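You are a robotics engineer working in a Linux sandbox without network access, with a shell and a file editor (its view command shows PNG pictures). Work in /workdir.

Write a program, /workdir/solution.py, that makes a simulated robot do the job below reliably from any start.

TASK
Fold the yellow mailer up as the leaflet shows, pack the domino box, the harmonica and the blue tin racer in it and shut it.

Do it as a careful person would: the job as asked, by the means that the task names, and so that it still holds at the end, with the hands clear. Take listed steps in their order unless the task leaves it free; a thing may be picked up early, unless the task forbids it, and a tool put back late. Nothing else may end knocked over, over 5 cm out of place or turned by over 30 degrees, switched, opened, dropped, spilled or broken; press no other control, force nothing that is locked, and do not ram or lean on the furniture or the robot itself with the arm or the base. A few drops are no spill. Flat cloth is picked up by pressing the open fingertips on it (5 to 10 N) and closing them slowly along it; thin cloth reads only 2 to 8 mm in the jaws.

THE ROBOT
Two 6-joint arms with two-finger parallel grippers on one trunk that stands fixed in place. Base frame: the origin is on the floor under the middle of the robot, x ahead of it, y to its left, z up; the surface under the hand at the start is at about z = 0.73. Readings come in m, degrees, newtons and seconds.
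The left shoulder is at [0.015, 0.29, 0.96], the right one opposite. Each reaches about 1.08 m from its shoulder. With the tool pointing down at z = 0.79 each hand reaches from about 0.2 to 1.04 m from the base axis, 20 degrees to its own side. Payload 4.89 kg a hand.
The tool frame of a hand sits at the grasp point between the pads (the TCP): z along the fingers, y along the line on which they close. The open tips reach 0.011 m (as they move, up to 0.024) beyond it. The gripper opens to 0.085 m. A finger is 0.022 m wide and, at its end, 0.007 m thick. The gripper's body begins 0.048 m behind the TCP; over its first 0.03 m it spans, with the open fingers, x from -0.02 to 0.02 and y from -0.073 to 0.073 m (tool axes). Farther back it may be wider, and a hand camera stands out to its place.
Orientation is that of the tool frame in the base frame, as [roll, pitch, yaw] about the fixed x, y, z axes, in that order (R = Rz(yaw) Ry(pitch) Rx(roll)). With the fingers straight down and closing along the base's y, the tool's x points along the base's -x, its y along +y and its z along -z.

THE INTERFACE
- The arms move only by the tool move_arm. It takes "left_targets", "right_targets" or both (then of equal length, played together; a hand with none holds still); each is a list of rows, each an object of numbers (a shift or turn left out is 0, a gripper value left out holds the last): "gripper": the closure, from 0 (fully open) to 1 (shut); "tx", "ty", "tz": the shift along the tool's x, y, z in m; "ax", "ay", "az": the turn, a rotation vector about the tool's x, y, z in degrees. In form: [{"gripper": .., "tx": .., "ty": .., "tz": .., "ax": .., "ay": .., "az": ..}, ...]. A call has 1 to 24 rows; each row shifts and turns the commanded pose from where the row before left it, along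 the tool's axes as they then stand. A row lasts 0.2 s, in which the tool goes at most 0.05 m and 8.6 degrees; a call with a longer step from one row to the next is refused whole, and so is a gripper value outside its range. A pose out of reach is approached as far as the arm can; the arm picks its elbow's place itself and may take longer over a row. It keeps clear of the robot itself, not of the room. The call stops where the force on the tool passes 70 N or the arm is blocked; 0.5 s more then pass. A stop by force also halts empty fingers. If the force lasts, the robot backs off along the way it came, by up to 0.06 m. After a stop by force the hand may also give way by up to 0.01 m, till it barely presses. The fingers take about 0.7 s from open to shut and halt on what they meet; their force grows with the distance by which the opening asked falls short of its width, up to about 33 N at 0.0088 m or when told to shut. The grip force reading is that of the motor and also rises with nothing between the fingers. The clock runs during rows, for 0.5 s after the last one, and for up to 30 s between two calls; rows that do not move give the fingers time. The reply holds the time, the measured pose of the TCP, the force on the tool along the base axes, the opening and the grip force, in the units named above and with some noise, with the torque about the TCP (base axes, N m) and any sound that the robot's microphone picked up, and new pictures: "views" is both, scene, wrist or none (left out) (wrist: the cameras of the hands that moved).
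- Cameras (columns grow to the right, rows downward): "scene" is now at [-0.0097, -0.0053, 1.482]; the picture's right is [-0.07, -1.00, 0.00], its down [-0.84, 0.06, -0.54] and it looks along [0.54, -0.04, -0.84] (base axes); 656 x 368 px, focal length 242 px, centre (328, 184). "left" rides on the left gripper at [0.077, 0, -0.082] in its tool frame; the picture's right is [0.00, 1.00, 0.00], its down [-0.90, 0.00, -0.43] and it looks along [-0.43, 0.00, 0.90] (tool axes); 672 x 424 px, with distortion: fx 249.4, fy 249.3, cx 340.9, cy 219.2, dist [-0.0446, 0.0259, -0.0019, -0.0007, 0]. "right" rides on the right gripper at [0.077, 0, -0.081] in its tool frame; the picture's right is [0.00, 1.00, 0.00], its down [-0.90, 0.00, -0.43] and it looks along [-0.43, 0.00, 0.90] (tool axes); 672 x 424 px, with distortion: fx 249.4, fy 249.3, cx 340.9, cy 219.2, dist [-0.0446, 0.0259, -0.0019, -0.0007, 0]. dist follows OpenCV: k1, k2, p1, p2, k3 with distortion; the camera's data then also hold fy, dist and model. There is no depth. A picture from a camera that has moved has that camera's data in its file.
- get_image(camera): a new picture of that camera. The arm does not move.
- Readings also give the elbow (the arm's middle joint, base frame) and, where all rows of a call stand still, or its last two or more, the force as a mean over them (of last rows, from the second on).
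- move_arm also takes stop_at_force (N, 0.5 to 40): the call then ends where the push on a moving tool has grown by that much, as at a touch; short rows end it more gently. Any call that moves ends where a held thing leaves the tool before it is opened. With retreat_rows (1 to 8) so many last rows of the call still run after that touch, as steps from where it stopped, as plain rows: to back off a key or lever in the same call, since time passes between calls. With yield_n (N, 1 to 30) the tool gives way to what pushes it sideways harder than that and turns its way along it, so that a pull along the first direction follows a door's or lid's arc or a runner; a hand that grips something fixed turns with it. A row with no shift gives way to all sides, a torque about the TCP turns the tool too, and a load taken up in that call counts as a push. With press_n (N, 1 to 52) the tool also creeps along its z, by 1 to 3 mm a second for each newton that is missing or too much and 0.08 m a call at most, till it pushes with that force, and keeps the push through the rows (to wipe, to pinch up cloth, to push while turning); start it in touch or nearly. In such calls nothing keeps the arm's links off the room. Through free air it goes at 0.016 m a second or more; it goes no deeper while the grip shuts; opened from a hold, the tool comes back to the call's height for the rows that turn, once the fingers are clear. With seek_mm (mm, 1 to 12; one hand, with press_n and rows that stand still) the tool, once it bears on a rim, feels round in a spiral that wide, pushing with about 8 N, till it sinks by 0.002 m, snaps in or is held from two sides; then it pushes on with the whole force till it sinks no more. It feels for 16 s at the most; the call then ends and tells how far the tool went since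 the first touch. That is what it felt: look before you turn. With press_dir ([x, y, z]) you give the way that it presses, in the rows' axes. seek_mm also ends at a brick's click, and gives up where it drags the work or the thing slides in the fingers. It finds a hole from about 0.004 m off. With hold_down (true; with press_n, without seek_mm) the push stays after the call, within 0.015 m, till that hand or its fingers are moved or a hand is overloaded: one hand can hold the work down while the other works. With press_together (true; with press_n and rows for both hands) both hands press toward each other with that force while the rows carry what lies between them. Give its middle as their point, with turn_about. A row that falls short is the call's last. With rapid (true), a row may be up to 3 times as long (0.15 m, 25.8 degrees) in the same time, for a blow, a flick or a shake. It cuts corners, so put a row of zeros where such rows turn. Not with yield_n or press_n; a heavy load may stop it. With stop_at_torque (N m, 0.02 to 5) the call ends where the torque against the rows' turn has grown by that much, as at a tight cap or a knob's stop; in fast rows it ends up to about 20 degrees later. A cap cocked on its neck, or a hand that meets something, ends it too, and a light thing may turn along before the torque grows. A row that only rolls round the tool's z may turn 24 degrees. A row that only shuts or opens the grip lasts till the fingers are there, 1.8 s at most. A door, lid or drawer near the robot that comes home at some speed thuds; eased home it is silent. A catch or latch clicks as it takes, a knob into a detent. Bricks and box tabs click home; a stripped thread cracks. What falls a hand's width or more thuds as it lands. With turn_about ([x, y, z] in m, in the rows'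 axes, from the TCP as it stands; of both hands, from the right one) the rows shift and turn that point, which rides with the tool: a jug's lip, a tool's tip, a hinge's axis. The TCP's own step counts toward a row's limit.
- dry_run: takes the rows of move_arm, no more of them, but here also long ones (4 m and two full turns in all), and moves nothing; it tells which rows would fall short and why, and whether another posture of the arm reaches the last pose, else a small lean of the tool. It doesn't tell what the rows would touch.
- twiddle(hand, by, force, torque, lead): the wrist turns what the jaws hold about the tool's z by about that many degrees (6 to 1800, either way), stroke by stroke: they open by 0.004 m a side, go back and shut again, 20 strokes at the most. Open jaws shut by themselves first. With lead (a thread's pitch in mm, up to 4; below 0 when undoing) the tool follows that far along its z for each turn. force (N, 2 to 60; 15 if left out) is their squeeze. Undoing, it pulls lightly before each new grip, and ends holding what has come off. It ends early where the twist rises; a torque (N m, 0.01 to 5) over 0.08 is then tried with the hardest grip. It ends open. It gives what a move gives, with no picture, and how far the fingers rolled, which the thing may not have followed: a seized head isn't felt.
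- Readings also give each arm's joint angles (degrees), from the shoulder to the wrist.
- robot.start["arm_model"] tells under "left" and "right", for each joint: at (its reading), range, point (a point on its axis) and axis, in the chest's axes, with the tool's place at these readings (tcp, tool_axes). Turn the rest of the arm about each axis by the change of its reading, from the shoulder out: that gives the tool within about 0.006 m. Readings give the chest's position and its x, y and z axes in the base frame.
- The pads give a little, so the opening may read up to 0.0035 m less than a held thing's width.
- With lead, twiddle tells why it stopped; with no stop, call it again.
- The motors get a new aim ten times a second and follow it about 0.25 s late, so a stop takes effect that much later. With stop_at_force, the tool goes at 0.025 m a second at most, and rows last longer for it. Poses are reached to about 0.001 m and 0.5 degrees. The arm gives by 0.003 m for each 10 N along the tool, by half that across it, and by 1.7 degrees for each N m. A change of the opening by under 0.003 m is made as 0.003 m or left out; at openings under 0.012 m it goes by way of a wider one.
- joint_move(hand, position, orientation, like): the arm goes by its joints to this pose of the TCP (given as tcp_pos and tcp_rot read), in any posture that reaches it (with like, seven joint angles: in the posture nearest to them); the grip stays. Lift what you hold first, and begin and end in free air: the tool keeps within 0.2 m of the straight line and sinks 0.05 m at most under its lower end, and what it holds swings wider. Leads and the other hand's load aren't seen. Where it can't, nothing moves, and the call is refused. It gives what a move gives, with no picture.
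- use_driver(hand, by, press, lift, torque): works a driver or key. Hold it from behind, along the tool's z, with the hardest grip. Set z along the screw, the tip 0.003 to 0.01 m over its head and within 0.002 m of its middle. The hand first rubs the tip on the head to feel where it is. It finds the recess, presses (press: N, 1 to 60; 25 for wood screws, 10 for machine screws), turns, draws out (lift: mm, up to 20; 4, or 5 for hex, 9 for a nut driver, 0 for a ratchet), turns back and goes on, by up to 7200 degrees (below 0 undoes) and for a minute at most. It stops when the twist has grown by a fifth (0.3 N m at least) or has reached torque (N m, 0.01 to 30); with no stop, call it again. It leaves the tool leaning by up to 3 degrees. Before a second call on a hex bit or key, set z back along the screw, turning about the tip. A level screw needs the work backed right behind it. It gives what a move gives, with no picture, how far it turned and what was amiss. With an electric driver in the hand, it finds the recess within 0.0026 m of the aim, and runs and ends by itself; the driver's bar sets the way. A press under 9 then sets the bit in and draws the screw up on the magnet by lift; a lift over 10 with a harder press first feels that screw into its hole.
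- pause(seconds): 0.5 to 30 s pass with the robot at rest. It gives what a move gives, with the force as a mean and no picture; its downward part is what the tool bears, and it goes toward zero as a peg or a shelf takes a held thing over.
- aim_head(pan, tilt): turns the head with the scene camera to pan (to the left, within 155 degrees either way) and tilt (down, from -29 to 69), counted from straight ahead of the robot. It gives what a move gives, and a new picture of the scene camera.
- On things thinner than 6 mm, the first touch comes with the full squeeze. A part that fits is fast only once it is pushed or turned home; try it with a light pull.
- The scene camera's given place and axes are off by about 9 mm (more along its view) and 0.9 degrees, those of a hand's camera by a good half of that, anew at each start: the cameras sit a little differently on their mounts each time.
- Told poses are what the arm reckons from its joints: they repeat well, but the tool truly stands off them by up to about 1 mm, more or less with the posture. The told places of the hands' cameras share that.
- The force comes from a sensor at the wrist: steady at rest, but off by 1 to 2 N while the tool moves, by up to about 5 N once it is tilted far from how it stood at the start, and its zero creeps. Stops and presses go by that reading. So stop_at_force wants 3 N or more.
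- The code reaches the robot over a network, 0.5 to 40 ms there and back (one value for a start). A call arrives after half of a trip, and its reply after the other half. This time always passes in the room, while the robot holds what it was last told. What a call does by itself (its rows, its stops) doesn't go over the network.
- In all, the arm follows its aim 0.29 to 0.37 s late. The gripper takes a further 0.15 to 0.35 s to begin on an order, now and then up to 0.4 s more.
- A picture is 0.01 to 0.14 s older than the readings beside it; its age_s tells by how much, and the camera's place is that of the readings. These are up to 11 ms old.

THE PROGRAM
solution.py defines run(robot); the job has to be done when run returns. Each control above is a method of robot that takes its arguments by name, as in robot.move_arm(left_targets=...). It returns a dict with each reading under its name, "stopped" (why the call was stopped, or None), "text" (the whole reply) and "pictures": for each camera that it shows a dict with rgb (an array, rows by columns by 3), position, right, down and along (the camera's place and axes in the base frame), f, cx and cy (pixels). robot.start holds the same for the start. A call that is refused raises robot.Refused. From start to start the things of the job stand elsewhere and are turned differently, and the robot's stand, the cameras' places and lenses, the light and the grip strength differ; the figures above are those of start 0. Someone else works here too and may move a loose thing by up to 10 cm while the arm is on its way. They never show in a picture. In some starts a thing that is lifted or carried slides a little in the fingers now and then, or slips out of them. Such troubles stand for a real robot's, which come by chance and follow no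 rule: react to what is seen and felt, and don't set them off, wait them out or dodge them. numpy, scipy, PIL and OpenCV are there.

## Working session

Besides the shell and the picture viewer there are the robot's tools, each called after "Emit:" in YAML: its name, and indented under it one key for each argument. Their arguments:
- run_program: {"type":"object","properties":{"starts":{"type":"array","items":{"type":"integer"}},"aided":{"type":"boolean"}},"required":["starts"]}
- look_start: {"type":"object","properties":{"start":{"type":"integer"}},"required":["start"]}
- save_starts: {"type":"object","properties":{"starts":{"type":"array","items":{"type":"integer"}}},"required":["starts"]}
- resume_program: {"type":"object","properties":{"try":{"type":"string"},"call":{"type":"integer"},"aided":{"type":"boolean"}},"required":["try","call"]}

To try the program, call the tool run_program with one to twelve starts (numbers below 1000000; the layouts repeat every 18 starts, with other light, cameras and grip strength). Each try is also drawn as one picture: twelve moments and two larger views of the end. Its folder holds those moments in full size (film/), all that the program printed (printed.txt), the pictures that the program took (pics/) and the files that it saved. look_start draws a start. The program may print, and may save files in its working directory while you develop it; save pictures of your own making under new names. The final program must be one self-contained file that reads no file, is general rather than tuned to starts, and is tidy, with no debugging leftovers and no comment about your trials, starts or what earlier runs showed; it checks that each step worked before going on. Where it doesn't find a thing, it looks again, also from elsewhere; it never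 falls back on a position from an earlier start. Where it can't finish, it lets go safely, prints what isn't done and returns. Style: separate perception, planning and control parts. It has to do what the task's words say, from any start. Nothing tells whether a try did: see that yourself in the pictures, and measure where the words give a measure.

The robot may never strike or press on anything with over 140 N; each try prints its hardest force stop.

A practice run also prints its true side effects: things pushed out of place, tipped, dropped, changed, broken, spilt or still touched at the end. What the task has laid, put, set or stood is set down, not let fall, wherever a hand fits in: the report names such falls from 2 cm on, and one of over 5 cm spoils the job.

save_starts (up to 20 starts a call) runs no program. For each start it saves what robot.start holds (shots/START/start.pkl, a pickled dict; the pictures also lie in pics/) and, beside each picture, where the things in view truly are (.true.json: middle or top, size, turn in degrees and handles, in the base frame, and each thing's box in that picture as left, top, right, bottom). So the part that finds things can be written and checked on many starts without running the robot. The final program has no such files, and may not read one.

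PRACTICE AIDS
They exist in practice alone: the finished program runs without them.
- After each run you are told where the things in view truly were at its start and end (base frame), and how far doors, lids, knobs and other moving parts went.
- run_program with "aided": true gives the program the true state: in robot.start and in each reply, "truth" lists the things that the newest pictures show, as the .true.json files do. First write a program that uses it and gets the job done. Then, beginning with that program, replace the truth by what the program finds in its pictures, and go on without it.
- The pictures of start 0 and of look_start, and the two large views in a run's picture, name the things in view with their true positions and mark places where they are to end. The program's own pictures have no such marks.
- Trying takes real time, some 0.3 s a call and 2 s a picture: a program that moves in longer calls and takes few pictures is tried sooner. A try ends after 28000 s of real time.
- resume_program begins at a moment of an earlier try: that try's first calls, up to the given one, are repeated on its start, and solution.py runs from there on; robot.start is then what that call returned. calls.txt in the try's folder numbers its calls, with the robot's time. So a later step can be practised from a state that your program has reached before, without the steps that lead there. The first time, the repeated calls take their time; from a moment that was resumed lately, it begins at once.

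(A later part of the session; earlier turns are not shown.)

```bash
cd /workdir; for r in $(ls -d runs/* | sort -V | tail -3); do echo $r; grep -E '^(==|FAILED)' $r/log.txt | cut -c1-200; done
```

```text
runs/040_start1
== #17 whole at 379,94,-67 err [ 1.2 -0.3] -0.3 share 0.93 cpu 0.1 
== #41 front at 378,94,-67 err [ 1.  -0.6] -0.3 share 0.86 cpu 0.2 front=92/91
== #69 swing at 378,94,-67 err [ 0.3 -0.5] -0.4 share 0.85 cpu 0.3 back=73/71 lid=-1/1 flap=3/6
== #88 back at 378,94,-66 err [ 0.5 -0. ] 0.1 share 0.71 cpu 0.4 back=87/88 lid=-41/-42 flap=1/5
== #100 settle at 400,104,-56 err [ 0.8 -0.3] 0.3 share 0.59 cpu 0.1 back=87/83
== #117 ears at 401,104,-56 err [ 0.3 -0.9] 0.3 share 0.59 cpu 0.4 front=92/86 back=87/82 ear+-=1/92 ear++=91/90
== #129 settle at 447,122,-86 err [ 1.  -0.2] 0.1 share 0.71 cpu 0.1 back=87/81 ear+-=1/91
== #147 ears at 448,122,-86 err [ 1.1 -0.6] 0.1 share 0.67 cpu 0.3 front=92/86 back=87/80 ear+-=1/91 ear--=87/91 ear-+=88/89
== #166 wall at 446,124,-87 err [2.2 0.8] 0.6 share 0.62 cpu 0.4 front=92/86 back=87/80 ear+-=1/91 out-=40/88 top-=-5/1 inn-=37/28
== #190 wall at 448,125,-87 err [ 1.3 -0.5] -0.3 share 0.81 cpu 0.2 front=92/88 lid=-41/-44 ear+-=1/91
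== #208 wall at 448,124,-87 err [-0.1 -0.4] -0.2 share 0.57 cpu 0.3 front=92/88 ear+-=1/91 out+=40/88 top+=-0/1 inn+=33/28
== #234 wall at 448,124,-87 err [0.9 1. ] -0.1 share 0.77 cpu 0.2 lid=-41/-44 ear+-=1/90
== #295 true_pack at 448,124,-87 err [1.1 1.2] -0.1 share 0.77 cpu 0.1 ear+-=1/90
FAILED the right hand fell short
runs/040_start6
== #17 whole at 454,100,-93 err [0.5 0.7] 0.1 share 0.84 cpu 0.1 
== #42 front at 453,100,-93 err [0.7 0.7] 0.0 share 0.80 cpu 0.2 front=92/90
== #72 swing at 452,102,-93 err [-0.1  1. ] 0.3 share 0.77 cpu 0.3 back=72/71 lid=0/1 flap=3/6
== #91 back at 451,103,-93 err [0.7 1.1] 0.6 share 0.65 cpu 0.4 back=87/88 lid=-38/-42 flap=-4/5
== #108 ears at 451,103,-93 err [1.1 0.9] 0.6 share 0.58 cpu 0.3 front=92/85 flap=-4/5 ear+-=17/92 ear++=90/90
== #125 ears at 451,103,-93 err [1.1 0.8] 0.7 share 0.63 cpu 0.4 front=92/84 back=87/81 flap=-4/5 ear+-=17/92 ear--=39/91 ear-+=88/89
== #144 wall at 450,105,-94 err [1.4 2.3] 0.6 share 0.53 cpu 0.4 front=92/84 back=87/81 flap=-4/5 ear+-=17/91 ear--=39/91 out-=39/87 top-=2/1 inn-=32/28
== #170 wall at 452,106,-93 err [1.8 1.1] 0.0 share 0.72 cpu 0.3 front=92/88 lid=-38/-42 flap=-4/5 ear+-=17/91 ear--=39/90
== #188 wall at 453,104,-93 err [0.4 1.4] 0.2 share 0.52 cpu 0.4 front=92/88 lid=-38/-42 flap=-4/5 ear+-=17/91 ear--=39/90 out+=41/89 top+=1/1 inn+=33/30
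== #213 wall at 452,105,-94 err [1.2 1.6] 0.8 share 0.73 cpu 0.2 lid=-36/-43 flap=-4/5 ear+-=17/90 ear--=39/90
== #258 true_pack at 452,105,-94 err [1.2 1.9] 0.8 share 0.72 cpu 0.1 lid=-36/-43 flap=-4/5 ear+-=17/90 ear--=39/90
FAILED the right hand fell short
runs/040_start17
== #17 whole at 417,101,-89 err [-0.1 -0.1] 0.4 share 0.93 cpu 0.1 
== #41 front at 416,101,-89 err [ 0.3 -0.3] 0.4 share 0.84 cpu 0.2 front=94/92
== #53 settle at 392,148,-105 err [ 0.  -0.7] -0.2 share 0.76 cpu 0.1 
== #82 swing at 392,149,-105 err [-0.2 -0.3] -0.1 share 0.76 cpu 0.3 back=73/71 lid=-1/1 flap=2/6
== #100 back at 392,149,-104 err [-0.4 -0.8] 0.3 share 0.63 cpu 0.4 back=87/87 lid=-41/-42 flap=2/5
FAILED the right hand fell short
```

```bash
cd /workdir && ls && wc -l src/*.py && cat mk.sh last.sh && cat src/a_base.py src/b_model.py
```

```text
__pycache__
last.sh
lib0.py
lib1.py
mk.sh
pics
runs
shots
solution.py
src
src_v1
start0
tmp
   84 src/a_base.py
   77 src/b_model.py
  181 src/c_see.py
  226 src/d_plan.py
  145 src/e_control.py
  247 src/f_moves.py
  128 src/g_job.py
   68 src/y_dev.py
 1156 total
#!/bin/bash
# usage: mk.sh < run-function
cd /workdir; cat src/[a-y]_*.py - > solution.py; python3 -m py_compile solution.py
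#!/bin/bash
cat $(ls -d /workdir/runs/* | sort -V | tail -1)/printed.txt | cut -c1-${2:-170} | head -${1:-200}
"""Folds a roll-end mailer, packs three things in it and shuts it.

Lengths are in mm and angles in degrees. The mailer's frame has its origin on the table under the middle of the
box's floor, U to the right, V toward the lid and W up. A hand's pose is that of the tip of its shut fingers.
"""
import re
from collections import namedtuple

import cv2
import numpy as np
from scipy.ndimage import map_coordinates
from scipy.optimize import least_squares
from scipy.spatial.transform import Rotation

U, V, W = np.eye(3)
HANDS = {-1: 'left', 1: 'right'}
TABLE = 730.0
TIP = 24.0


class Failed(Exception):
    """A step did not come off."""


class Slipped(Failed):
    """A carried thing has left the fingers."""


# ---------------------------------------------------------------- geometry

def sind(a):
    return np.sin(np.radians(a))


def cosd(a):
    return np.cos(np.radians(a))


def vec(*values):
    return np.array(values, float)


def unit(v):
    return np.asarray(v, float) / np.linalg.norm(v)


def turn(axis, angle):
    return Rotation.from_rotvec(np.asarray(axis, float) * angle, degrees=True).as_matrix()


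def turn_between(a, b):
    """The rotation vector, in the axes of a, that takes orientation a to b."""
    return Rotation.from_matrix(a.T @ b).as_rotvec(degrees=True)


def bearing(v):
    return np.degrees(np.arctan2(v[1], v[0]))


def wrap(angle, period=360):
    return (angle + period / 2) % period - period / 2


def lean(tilt, toward, camera):
    """A hand that points down, its body tilted to the bearing toward and its camera at the bearing camera."""
    x = vec(cosd(camera), sind(camera), 0)
    return turn([-sind(toward), cosd(toward), 0], tilt) @ np.column_stack([x, np.cross(-W, x), -W])


class Frame:
    """An upright frame on the table."""

    def __init__(self, x, y, yaw, z=TABLE):
        self.origin, self.yaw, self.axes = vec(x, y, z), yaw, turn(W, yaw)

    def to_base(self, p):
        return np.asarray(p, float) @ self.axes.T + self.origin

    def from_base(self, p):
        return (np.asarray(p, float) - self.origin) @ self.axes

    def moved(self, du, dv, dyaw=0.0, dw=0.0):
        x, y, z = self.to_base([du, dv, dw])
        return Frame(x, y, self.yaw + dyaw, z)


# ---------------------------------------------------------------- the mailer

MAT, CARD = -0.3, 2.5
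HINGE = vec(0, 61.5, 66)
LID, RIM = 119.7, 67.3


def mirrored(half):
    return [*half, *[(-u, v) for u, v in half[::-1]]]


def cut_panels():
    """Each panel of the blank by name: its parent, the way from its crease to its edge, the crease's place, its outline."""
    panels = {
        'floor': (None, V, 0, mirrored([(103.2, -61.5), (103.2, 61.5)])),
        'front': ('floor', -V, 61.5, mirrored([(101, -61.5), (101, -126.3), (11, -126.3), (8, -119.3), (3, -116.7)])),
        'back': ('floor', V, 61.5, mirrored([(101, 61.5), (101, 126.3)])),
        'lid': ('back', V, 126.3, mirrored([(92, 126.3), (92, 246)])),
        'flap': ('lid', V, 246, mirrored([(88, 246), (88, 282), (86.3, 290.4), (81.6, 297.6), (74.4, 302.3), (66, 304)]))}
    for side in (-1, 1):
        def add(name, parent, crease, outline):
            panels[name] = (parent, U * side, crease, [(u * side, v) for u, v in outline])

        for end, wall in ((-1, 'front'), (1, 'back')):
            outline = [(100, 64.5), (158.5, 64.5), (158.5, 107.3), (135, 121.2), (100, 124)]
            add(('ear', side, end), wall, 100, [(u, v * end) for u, v in outline])
        add(('outer', side), 'floor', 103.2, [(103.2, -63), (168.2, -63), (168.2, 63), (103.2, 63)])
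        add(('top', side), ('outer', side), 168.2, [(168.2, -58.5), (175.3, -58.5), (175.3, 58.5), (168.2, 58.5)])
        half = [(175.3, 58.5), (239, 56), (239, 46), (241.6, 44), (241.6, 23), (238.8, 21)]
        add(('inner', side), ('top', side), 175.3, [*half, *[(u, -v) for u, v in half[::-1]]])
        add(('wing', side), 'lid', 92, [(92, 128), (102, 130), (120, 141), (134, 156), (148, 178), (148, 219), (92, 239)])
    return panels


PANELS = cut_panels()


def placements(angles):
    """The rotation and shift that take each panel from the flat blank to where the creases' angles put it."""
    placed = {None: (np.eye(3), W * (MAT + CARD / 2))}
    for name, (parent, out, crease, _) in PANELS.items():
        (R, shift), fold = placed[parent], turn(np.cross(out, W), angles.get(name, 0))
        placed[name] = R @ fold, shift + R @ (out - fold @ out) * crease
    return placed


def spread(outline):
    """Points along a panel's outline with the outward normals there, and points all over the panel."""
    corners, points, normals = np.array(outline, np.float32), [], []
    winding = np.sign(cv2.contourArea(corners, True))
    for a, b in zip(corners, np.roll(corners, -1, 0)):
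        count = max(1, int(np.linalg.norm(b - a) / 5))
        points += [(*(a + (b - a) * (k + 0.5) / count), 0) for k in range(count)]
        normals += [np.cross(unit([*(b - a), 0]), W) * winding] * count
    grid = [(u, v, 0) for u in range(-240, 241, 20) for v in range(-110, 301, 20)
            if cv2.pointPolygonTest(corners, (u, v), True) > 5]
    return np.array(points), np.array(normals), np.array(grid, float).reshape(-1, 3)


SPREADS = {name: spread(panel[3]) for name, panel in PANELS.items()}


class Shape:
    """The mailer with its creases at given angles, in its own frame."""

    def __init__(self, angles):
        self.angles, edge, outward, faces, inside, self.slabs = angles, [], [], [], [], []
        for name, (R, shift) in list(placements(angles).items())[1:]:
            points, normals, grid = SPREADS[name]
            edge.append(points @ R.T + shift)
            outward.append(normals @ R.T)
            faces.append(np.tile(R[:, 2], (len(points), 1)))
            inside.append(grid @ R.T + shift)
            self.slabs.append(np.array(PANELS[name][3]) @ R[:, :2].T + shift)
        self.edge, self.outward, self.faces, self.inside = map(np.vstack, (edge, outward, faces, inside))
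```

```bash
cd /workdir && cat src/c_see.py src/d_plan.py
```

```text
# ---------------------------------------------------------------- perception

def sample(image, pixels):
    """An image's values at pixels, and 0 outside it."""
    flat = np.nan_to_num(pixels, nan=-9).reshape(-1, 2)
    return map_coordinates(image, flat.T[::-1], order=1).reshape(pixels.shape[:-1])


class View:
    """A picture with the camera that took it. The mount is the camera's error: a shift and a turn in its own axes."""

    def __init__(self, camera, picture, mount):
        self.camera, self.mount, self.rgb = camera, mount, picture['rgb'].astype(np.float32)
        self.position = 1000 * np.array(picture['position'])
        self.axes = np.array([picture[axis] for axis in ('right', 'down', 'along')])
        self.focal, self.centre = vec(picture['f'], picture.get('fy', picture['f'])), vec(picture['cx'], picture['cy'])
        self.distortion = picture.get('dist', np.zeros(5))
        red, green, blue = cv2.GaussianBlur(self.rgb, (0, 0), 0.7).transpose(2, 0, 1)
        self.warmth = red - blue
        self.yellow = np.clip((self.warmth / (red + green + blue + 20) - 0.2) / 0.07, 0, 1) * (green > 0.55 * red)
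        self.green = ((green - red) / (red + green + blue + 20) > 0.045) & (green > blue)

    def project(self, points, mount=None):
        """The pixels that show points of the base frame."""
        mount = self.mount if mount is None else mount
        x, y, z = np.moveaxis(((points - self.position) @ self.axes.T - mount[:3]) @ turn(mount[3:], 1), -1, 0)
        z = np.maximum(z, 0.35 * np.hypot(x, y) + 1e-6)
        x, y = x / z, y / z
        (k1, k2, p1, p2, k3), r = self.distortion, x * x + y * y
        radial = 1 + r * (k1 + r * (k2 + r * k3))
        bent = x * radial + 2 * p1 * x * y + p2 * (r + 2 * x * x), y * radial + p1 * (r + 2 * y * y) + 2 * p2 * x * y
        return np.stack(bent, -1) * self.focal + self.centre

    def shows(self, pixels, margin=4):
        return ((pixels >= margin) & (pixels < vec(*self.yellow.shape[::-1]) - margin)).all(-1)

    def cover(self, frame, shape):
        """The pixels that the mailer covers."""
        mask = np.zeros(self.yellow.shape, np.uint8)
        for slab in shape.slabs:
            cv2.fillPoly(mask, [np.int32(self.project(frame.to_base(slab)) * 16)], 1, shift=4)
        return mask

    def silhouette(self, frame, shape):
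        """The edge points that stand against the background: their numbers, their faces, pixels and normals."""
        eye = frame.from_base(self.position) - shape.edge
        across = np.cross(eye, np.cross(shape.faces, shape.outward))
        across /= np.linalg.norm(across, axis=1, keepdims=True)
        across *= np.sign((across * shape.outward).sum(1, keepdims=True))
        face = np.sign((across * shape.faces).sum(1, keepdims=True)) * CARD / 2
        points = shape.edge + face * shape.faces
        pixels = self.project(frame.to_base(points))
        along = self.project(frame.to_base(points + np.cross(shape.faces, shape.outward))) - pixels
        normals = along[:, ::-1] * (1, -1) / (np.linalg.norm(along, axis=1, keepdims=True) + 1e-9)
        normals *= np.sign(((self.project(frame.to_base(points + across)) - pixels) * normals).sum(1, keepdims=True))
        mask = self.cover(frame, shape).astype(np.float32)
        free = sample(mask, pixels[:, None] + normals[:, None] * vec(2, 4, 6)[:, None]).max(1) < 0.1
        numbers = np.flatnonzero(free & self.shows(pixels, 8))
        return numbers, face[numbers], pixels[numbers], normals[numbers]

    def edges(self, pixels, normals, reach):
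        """How far along their normals yellow card ends, nearest to pixels; nan where it does not."""
        steps = np.arange(-reach - 4, reach + 4.1, 0.5)
        line = pixels[:, None] + normals[:, None] * steps[:, None]
        yellow, warmth = sample(self.yellow, line), sample(self.warmth, line)
        ends = (yellow[:, 2:-14] + yellow[:, 4:-12] > 1.4) & (yellow[:, 12:-4] + yellow[:, 14:-2] < 0.6)
        ends &= (yellow[:, 7:-9] >= 0.5) & (yellow[:, 8:-8] < 0.5) & self.shows(line[:, 8:-8])
        at = np.where(ends, np.abs(steps[8:-8]), 99).argmin(1)[:, None] + np.arange(2, 14)
        fall = np.maximum(-np.diff(np.take_along_axis(warmth, at, 1)), 0) ** 2 + 1e-6
        return np.where(ends.any(1), (fall * (steps[at][:, 1:] - 0.25)).sum(1) / fall.sum(1), np.nan)


def search(views, frame, shape, radius, swing):
    """The frame within a radius and a swing of the given one in which the shape best covers what is yellow."""
    shifts = np.arange(-radius, radius + 1, radius / 11)
    grid = np.stack(np.meshgrid(shifts, shifts, 0), -1).reshape(-1, 1, 3)
    yaws = np.arange(-swing, swing + 0.1, min(swing / 4, 7.5))
    scores = np.zeros((len(yaws), len(grid)))
    for view in views:
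        numbers = view.silhouette(frame, shape)[0][::3]
        ring = shape.edge[numbers] + 14 * shape.outward[numbers]
        points = np.vstack([shape.inside[::2], ring])
        weights = np.r_[np.ones(len(points) - len(ring)), -np.ones(len(ring))]
        for score, yaw in zip(scores, yaws):
            pixels = view.project(frame.to_base(points @ turn(W, yaw).T + grid))
            score += sample(view.yellow, pixels) @ weights
    best_yaw, best = np.unravel_index(scores.argmax(), scores.shape)
    return frame.moved(*grid[best, 0, :2], yaws[best_yaw])


def fit(views, frame, angles, creases=(), cameras=(), reaches=(12, 6, 3, 3)):
    """Fits the mailer's frame, the angles of some creases and the mounts of some cameras to the edges in the views.

    Returns the frame, the angles and the share of the silhouette that lies on an edge. The mounts change in place.
    """
    mounts = {view.camera: view.mount for view in views}
    spreads = np.r_[30, 30, 10, [8] * len(creases), np.ravel([MOUNT_ERRORS[camera] for camera in cameras])]

    def unpack(x):
        found = {**angles, **{name: angles.get(name, 0) + change for name, change in zip(creases, x[3:])}}
        return frame.moved(*x[:3]), found, {**mounts, **dict(zip(cameras, x[3 + len(creases):].reshape(-1, 6)))}

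    def errors(x):
        place, found, mount = unpack(x)
        form = Shape(found) if creases else shape
        misses = [((view.project(place.to_base(form.edge[numbers] + face * form.faces[numbers]), mount[view.camera])
                    - pixels) * normals).sum(1) for view, numbers, face, pixels, normals in matches]
        return np.concatenate([*misses, x / spreads])

    x = np.r_[np.zeros(3 + len(creases)), np.ravel([mounts[camera] for camera in cameras])]
    for reach in reaches:
        place, found, _ = unpack(x)
        shape, matches, expected = Shape(found), [], 0
        for view in views:
            numbers, face, pixels, normals = view.silhouette(place, shape)
            offsets = view.edges(pixels, normals, reach)
            seen = np.isfinite(offsets)
            matches.append((view, numbers[seen], face[seen], (pixels + normals * offsets[:, None])[seen], normals[seen]))
            expected += len(numbers)
        result = least_squares(errors, x, loss='cauchy', f_scale=reach / 4, x_scale=spreads, max_nfev=15)
        x = result.x
        for camera in cameras:
            mounts[camera][:] = unpack(x)[2][camera]
    return *unpack(x)[:2], (np.abs(result.fun[:-len(x)]) < 1.5).sum() / max(expected, 1)


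MOUNT_ERRORS = {'scene': (9, 9, 14, 1, 1, 1), 'left': (5, 5, 8, 0.6, 0.6, 0.6), 'right': (5, 5, 8, 0.6, 0.6, 0.6)}


def table_map(view, image, level=0.0):
    """An image of a view as seen from above, with a pixel for each 4 mm of the table, and those pixels' places."""
    places = np.stack(np.meshgrid(np.arange(100, 1200, 4.0), np.arange(-800, 800, 4.0), TABLE + level, indexing='ij'), -1)[:, :, 0]
    pixels = view.project(places).astype(np.float32)
    return cv2.remap(image.astype(np.float32), pixels, None, cv2.INTER_LINEAR), places


def find_blank(view):
    """The frame of the flat blank, or None."""
    yellow, places = table_map(view, view.yellow)
    count, labels, stats, _ = cv2.connectedComponentsWithStats(cv2.erode(np.uint8(yellow > 0.5), np.ones((3, 3))))
    if count < 2:
        return None
    x, y, _ = places[labels == 1 + stats[1:, cv2.CC_STAT_AREA].argmax()].mean(0)
    flat = Shape({})
    frame = search([view], search([view], Frame(x, y, -90), flat, 110, 180), flat, 22, 8)
    frame, _, share = fit([view], frame, {}, reaches=(5, 3))
    return frame if share > 0.3 else None


class Eyes:
    """Takes pictures, and keeps what is known of how the cameras sit."""

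    def __init__(self, robot):
        self.robot, self.mounts = robot, {camera: np.zeros(6) for camera in MOUNT_ERRORS}

    def look(self, *cameras):
        return [View(camera, self.robot.get_image(camera=camera)['pictures'][camera], self.mounts[camera])
                for camera in cameras or self.mounts]


class Room:
    """Where the mat is and what else stands on it, as distances over the table."""

    def __init__(self, view, frame):
        green, places = table_map(view, view.green)
        blank = table_map(view, view.cover(frame, Shape({})))[0] > 0.5
        green = cv2.morphologyEx(np.uint8(green > 0.5), cv2.MORPH_CLOSE, np.ones((3, 3)))
        free = cv2.morphologyEx(green, cv2.MORPH_OPEN, np.ones((4, 4))) | cv2.dilate(np.uint8(blank), np.ones((7, 7)))
        labels = cv2.connectedComponents(free)[1]
        corners = cv2.findNonZero(green * (labels == np.median(labels[blank])))
        if corners is None:
            raise Failed('the mat under the mailer is not to be seen')
        mat = cv2.fillConvexPoly(np.zeros_like(green), cv2.convexHull(corners), 1)
        taken = cv2.morphologyEx(cv2.erode(mat, np.ones((5, 5))) * (1 - free), cv2.MORPH_OPEN, np.ones((4, 4)))
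        self.corner = places[0, 0]
        self.support, self.space = (4 * cv2.distanceTransform(mask, cv2.DIST_L2, 5) for mask in (mat, 1 - taken))

    def at(self, distances, points):
        return sample(distances, (points - self.corner)[..., 1::-1] / 4)


# ---------------------------------------------------------------- planning: poses of the hands
# Each is given for the right hand at work and the left one holding; Hand mirrors them for the other way round.

UPRIGHT = lean(0, 0, -90)
PARK = vec(185, 40, 185), UPRIGHT
OTHER_PARK = vec(-185, 40, 185), UPRIGHT


def stand_out(R, direction):
    """How far the shut tip stands out from its middle in a direction."""
    return 11 * abs(R[:, 0] @ direction) + 7.5 * abs(R[:, 1] @ direction)


def shortening(opening):
    """How far the finger tips draw back from the shut tip as they open."""
    return 57.2 - np.sqrt(57.5 ** 2 - (opening / 2 - 5.5) ** 2)


def pressing(u, v, R, level=MAT + CARD):
    return vec(u, v, level + stand_out(R, W)), R


def backed(pose, distance):
    return pose[0] - pose[1][:, 2] * distance, *pose[1:]


def shifted(pose, shift):
    return pose[0] + shift, *pose[1:]


HOLD_BEHIND = pressing(30, 45, lean(35, 115, 160))
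HOLD_LID = pressing(0, 175, lean(35, -120, -120))
HOLD_SIDE = pressing(-158, -15, lean(40, 180, -90))
HOLD_UNDER_LID = pressing(-62, -33, lean(14, 180, -90))
HOLD_FLOOR = pressing(-25, -8, lean(22, 180, 180))
HOLD_RIM = pressing(-108, -25, lean(20, 180, 180), RIM - 5)
TOW_FLAT = vec(0, 0, MAT + CARD - shortening(85)), UPRIGHT
TOW_WALL = vec(45, -61.5, 42), lean(0, 0, 0)

Flap = namedtuple('Flap', 'crease out length tool force top')
FRONT_FLAP = Flap(vec(30, -61.5, 0), -V, 65, UPRIGHT, 23, 80)
TUCK_FLAP = Flap(vec(0, 246, 0), V, 58, UPRIGHT, 23, 84)
SIDE_FLAP = Flap(vec(172.5, 0, 0), U, 66.8, lean(0, 0, 0), 15, 88)


def prying(flap, angle=0.0, depth=0.0):
    """The side of the tip against the edge of a flap, which stands at an angle."""
    radius = flap.length - depth
    return (flap.crease + flap.out * (stand_out(flap.tool, flap.out) + radius * cosd(angle))
            + W * (MAT - 0.7 + radius * sind(angle)), flap.tool)


def behind_front(angle):
    """The tip against the outside of the front wall."""
    return vec(30, -72.5 - 55 * cosd(angle) - 1.25 * sind(angle), 1.25 + 55 * sind(angle) - 1.25 * cosd(angle)), UPRIGHT


def swinging_lid(angle):
    """The tuck flap pinched, with the back wall and the lid in one line at an angle."""
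    flap = np.clip(angle - 10, 90, 108)
    return (vec(0, 61.5 + 184.5 * cosd(angle) + 31.5 * cosd(flap), 1 + 184.5 * sind(angle) + 31.5 * sind(flap)),
            lean(flap - 90, -90, 0))


def behind_back(angle):
    """The tip against the outside of the back wall, from under the lid."""
    R, face = lean(45, 62, 35), vec(0, sind(angle), -cosd(angle))
    return vec(-45, 61.5 + 52 * cosd(angle), 1.25 + 52 * sind(angle)) + face * (CARD / 2 + stand_out(R, face)), R


BESIDE_LID = vec(215, 150, 60), behind_back(0)[1]


def behind_ear(end, angle, radius=43):
    """The tip against the outside of the ear at the front (end -1) or at the back (1)."""
    R = lean(48, 14 if end < 0 else 0, -90)
    along, face = vec(cosd(angle), -end * sind(angle), 0), vec(sind(angle), end * cosd(angle), 0)
    return vec(100, 64 * end, 13) + along * radius + face * (CARD / 2 + stand_out(R, face)), R


def lid_axes(angle):
    """The directions along the lid and out of its inner face, for its angle from lying back flat."""
    return vec(0, cosd(angle), sind(angle)), vec(0, -sind(angle), cosd(angle))


def on_wing(lid, angle):
    """The wing pinched at its outer edge."""
    along, inward = lid_axes(lid)
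    out = U * cosd(angle) + inward * sind(angle)
    x, z = out * sind(28) - along * cosd(28), -out * cosd(28) - along * sind(28)
    return HINGE + U * 92 + along * 66 + out * 28, np.column_stack([x, np.cross(z, x), z])


def on_tuck(lid, angle):
    """The tuck flap pinched at its edge."""
    return HINGE + lid_axes(lid)[0] * LID + lid_axes(lid + angle)[0] * 31 + U * 20, lean(lid + angle - 90, -90, 0)


def on_lid(lid, back):
    """A point on the outside of the lid, some way back from the tuck flap's crease."""
    along, inward = lid_axes(lid)
    return HINGE + along * (LID - back) - inward * CARD / 2 + U * 20


def astride(rear, tilt, opening):
    """The jaws open along V, with the tip of the rear pad at a point."""
    R = lean(tilt, -90, 0)
    return rear - vec(0, cosd(tilt), sind(tilt)) * opening / 2 + R[:, 2] * shortening(opening), R, opening


def on_corner(lid, flap, down, opening=50):
    """One finger tip on the lid and the other on the tuck flap, some way down from its crease."""
    along, inward = lid_axes(lid + flap)
    front = HINGE + lid_axes(lid)[0] * LID + along * down - inward * CARD / 2 + U * 20
    gap = front - on_lid(lid, 0)
    ahead = gap @ lid_axes(lid)[0]
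    rear = on_lid(lid, np.sqrt(opening ** 2 - gap @ gap + ahead ** 2) - ahead)
    _, across, up = rear - front
    return astride(rear, np.degrees(np.arctan2(up, across)), opening)


# ---------------------------------------------------------------- planning: where the mailer has to lie

SHOULDER = vec(60, 420, 960)

# A stage lists the sides from which it may be worked, the extreme poses of the working and of the holding hand, the
# mailer's outline, further spots that have to be free, and spots that have to lie on the mat.
Stage = namedtuple('Stage', 'sides work hold outline spots bases')
BOX = [(u, v) for u in (-106, 0, 106) for v in (-64, 0, 64)]
CROSS = [(u, v) for u in (-240, 240) for v in (-58, 0, 58)] + [(u, v) for u in (-160, 160) for v in (-110, 110)]
FLAT = CROSS + [(u, v) for u in (-148, 148) for v in (180, 220)] + [(u, 302) for u in (-80, 0, 80)]
BEHIND = [(-100, 200), (100, 200)]
STAGES = {
    'front': Stage((1, -1), [prying(FRONT_FLAP, depth=-20), behind_front(157)], [HOLD_BEHIND, backed(HOLD_BEHIND, 110)],
                   FLAT, [], []),
    'swing': Stage((-1, 1), [prying(TUCK_FLAP, depth=-8), shifted(prying(TUCK_FLAP, depth=-8), W * 90), swinging_lid(138)],
                   [HOLD_LID, backed(HOLD_LID, 110), HOLD_SIDE], FLAT, [(-20, 334), (20, 334)], [(0, 325), (-160, -15)]),
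    'back': Stage((-1, 1), [behind_back(75), behind_back(160), BESIDE_LID], [HOLD_UNDER_LID],
                  CROSS, [(0, 290), (150, 280), (280, 260)], []),
    **{('ears', side): Stage((side,), [behind_ear(-1, -30, 80), behind_ear(-1, 155), behind_ear(1, -30, 80)],
                             [HOLD_FLOOR, backed(HOLD_FLOOR, 110)], CROSS, BEHIND + [(255, -110), (255, 0), (255, 125)], [])
       for side in (1, -1)},
    **{('wall', side): Stage((side,), [prying(SIDE_FLAP, depth=-8), (vec(100, -25, 0), lean(28, 90, -90))],
                             [HOLD_FLOOR, backed(HOLD_FLOOR, 110)], CROSS, BEHIND + [(270, 0)], [])
       for side in (-1, 1)},
    **{('wing', side): Stage((side,), [backed(on_wing(45, 28), 65), on_wing(55, 90), on_wing(65, 150)], [HOLD_RIM],
                             BOX, BEHIND, [])
       for side in (1, -1)},
    'lid': Stage((-1, 1), [backed(on_tuck(50, 28), 60), on_tuck(40, 104), astride(on_lid(40, 8), -40, 85)[:2],
                           on_corner(158, 110, 34)[:2]], [HOLD_RIM], BOX, BEHIND, [])}


def in_reach(arm, points, tools, margin=0.0):
    """Whether the left (-1) or right (1) arm can take poses of the base frame with its elbow and wrist at ease."""
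    mirror = vec(1, -arm, 1)
    x, z = tools[..., 0] * mirror, tools[..., 2] * mirror
    wrist = points * mirror - 266 * z - SHOULDER
    away = np.hypot(wrist[..., 0], wrist[..., 1])
    heading = np.arctan2(wrist[..., 1], wrist[..., 0]) + np.arcsin(np.minimum(133 / away, 1))
    axis = np.stack([np.sin(heading), -np.cos(heading), 0 * heading], -1)
    link = np.cross(axis, z)
    bend = np.linalg.norm(link, axis=-1)
    link = link / bend[..., None]
    span = np.linalg.norm(wrist - 133 * axis - 100 * link, axis=-1)
    return ((span > 178 + margin) & (span < 806 - margin) & (away > 170 + margin) & (wrist[..., 0] > 20 + margin)
            & (bend > 0.3) & ((x * link).sum(-1) < cosd(8 + margin / 2)))


class Places:
    """The frames to which the mailer might be slid, nearest first."""

    def __init__(self, frame, room):
        shifts = np.arange(-240, 241, 12.0)
        moves = np.stack(np.meshgrid(shifts, shifts, np.arange(-50, 51, 5.0)), -1).reshape(-1, 3)
        self.frame, self.room = frame, room
        self.moves = moves[np.argsort(self.cost(moves), kind='stable')]

    @staticmethod
    def cost(moves):
        return np.linalg.norm(moves * (1, 1, 2.5), axis=-1)

    def frames(self, moves):
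        return (self.frame.to_base(moves * (1, 1, 0)),
                Rotation.from_rotvec(W * (self.frame.yaw + moves[:, 2:]), degrees=True).as_matrix())

    def least(self, distances, moves, points):
        origins, axes = self.frames(moves)
        return np.min([self.room.at(distances, origins + axes @ vec(u, v, 0)) for u, v in points], 0)

    def reached(self, moves, arm, side, poses, margin):
        origins, axes = self.frames(moves)
        mirror = vec(side, 1, 1)
        return np.all([in_reach(arm, origins + axes @ (p * mirror), axes @ (R * mirror[:, None]), margin)
                       for p, R in poses], 0)

    def suit(self, moves, stage, side, margin):
        """Which moves leave the mailer where a stage can be worked from a side."""
        spots, bases = ([(u * side, v) for u, v in points] for points in (stage.spots, stage.bases))
        return ((self.least(self.room.space, moves, stage.outline + spots) > 8 + margin)
                & (self.least(self.room.support, moves, BOX + bases) > 4 + margin / 2)
                & self.reached(moves, side, side, stage.work + [PARK], margin)
                & self.reached(moves, -side, side, stage.hold + [OTHER_PARK], margin))

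    def side_for(self, stage):
        """The side from which a stage can be worked as the mailer lies, or None."""
        return next((side for side in stage.sides if self.suit(self.moves[:1], stage, side, 0)[0]), None)

    def best(self, stages):
        """The shortest move that suits the first stage and as many of those after it as can be; or None."""
        outline = stages[0].outline
        clear = min(self.least(self.room.space, self.moves[:1], outline)[0], 6) - 1
        moves = self.moves[self.least(self.room.support, self.moves, BOX) > 4]
        for part in (0.25, 0.5, 0.75):
            moves = moves[self.least(self.room.space, moves * part, outline) > clear]
        for margin in (10, 4):
            choice, best = moves, None
            for stage in stages:
                choice = choice[np.any([self.suit(choice, stage, side, margin) for side in stage.sides], 0)]
                if not len(choice) or best is not None and self.cost(choice[0]) > self.cost(best) + 40:
                    break
                best = choice[0]
            if best is not None:
                return best
        return None
```

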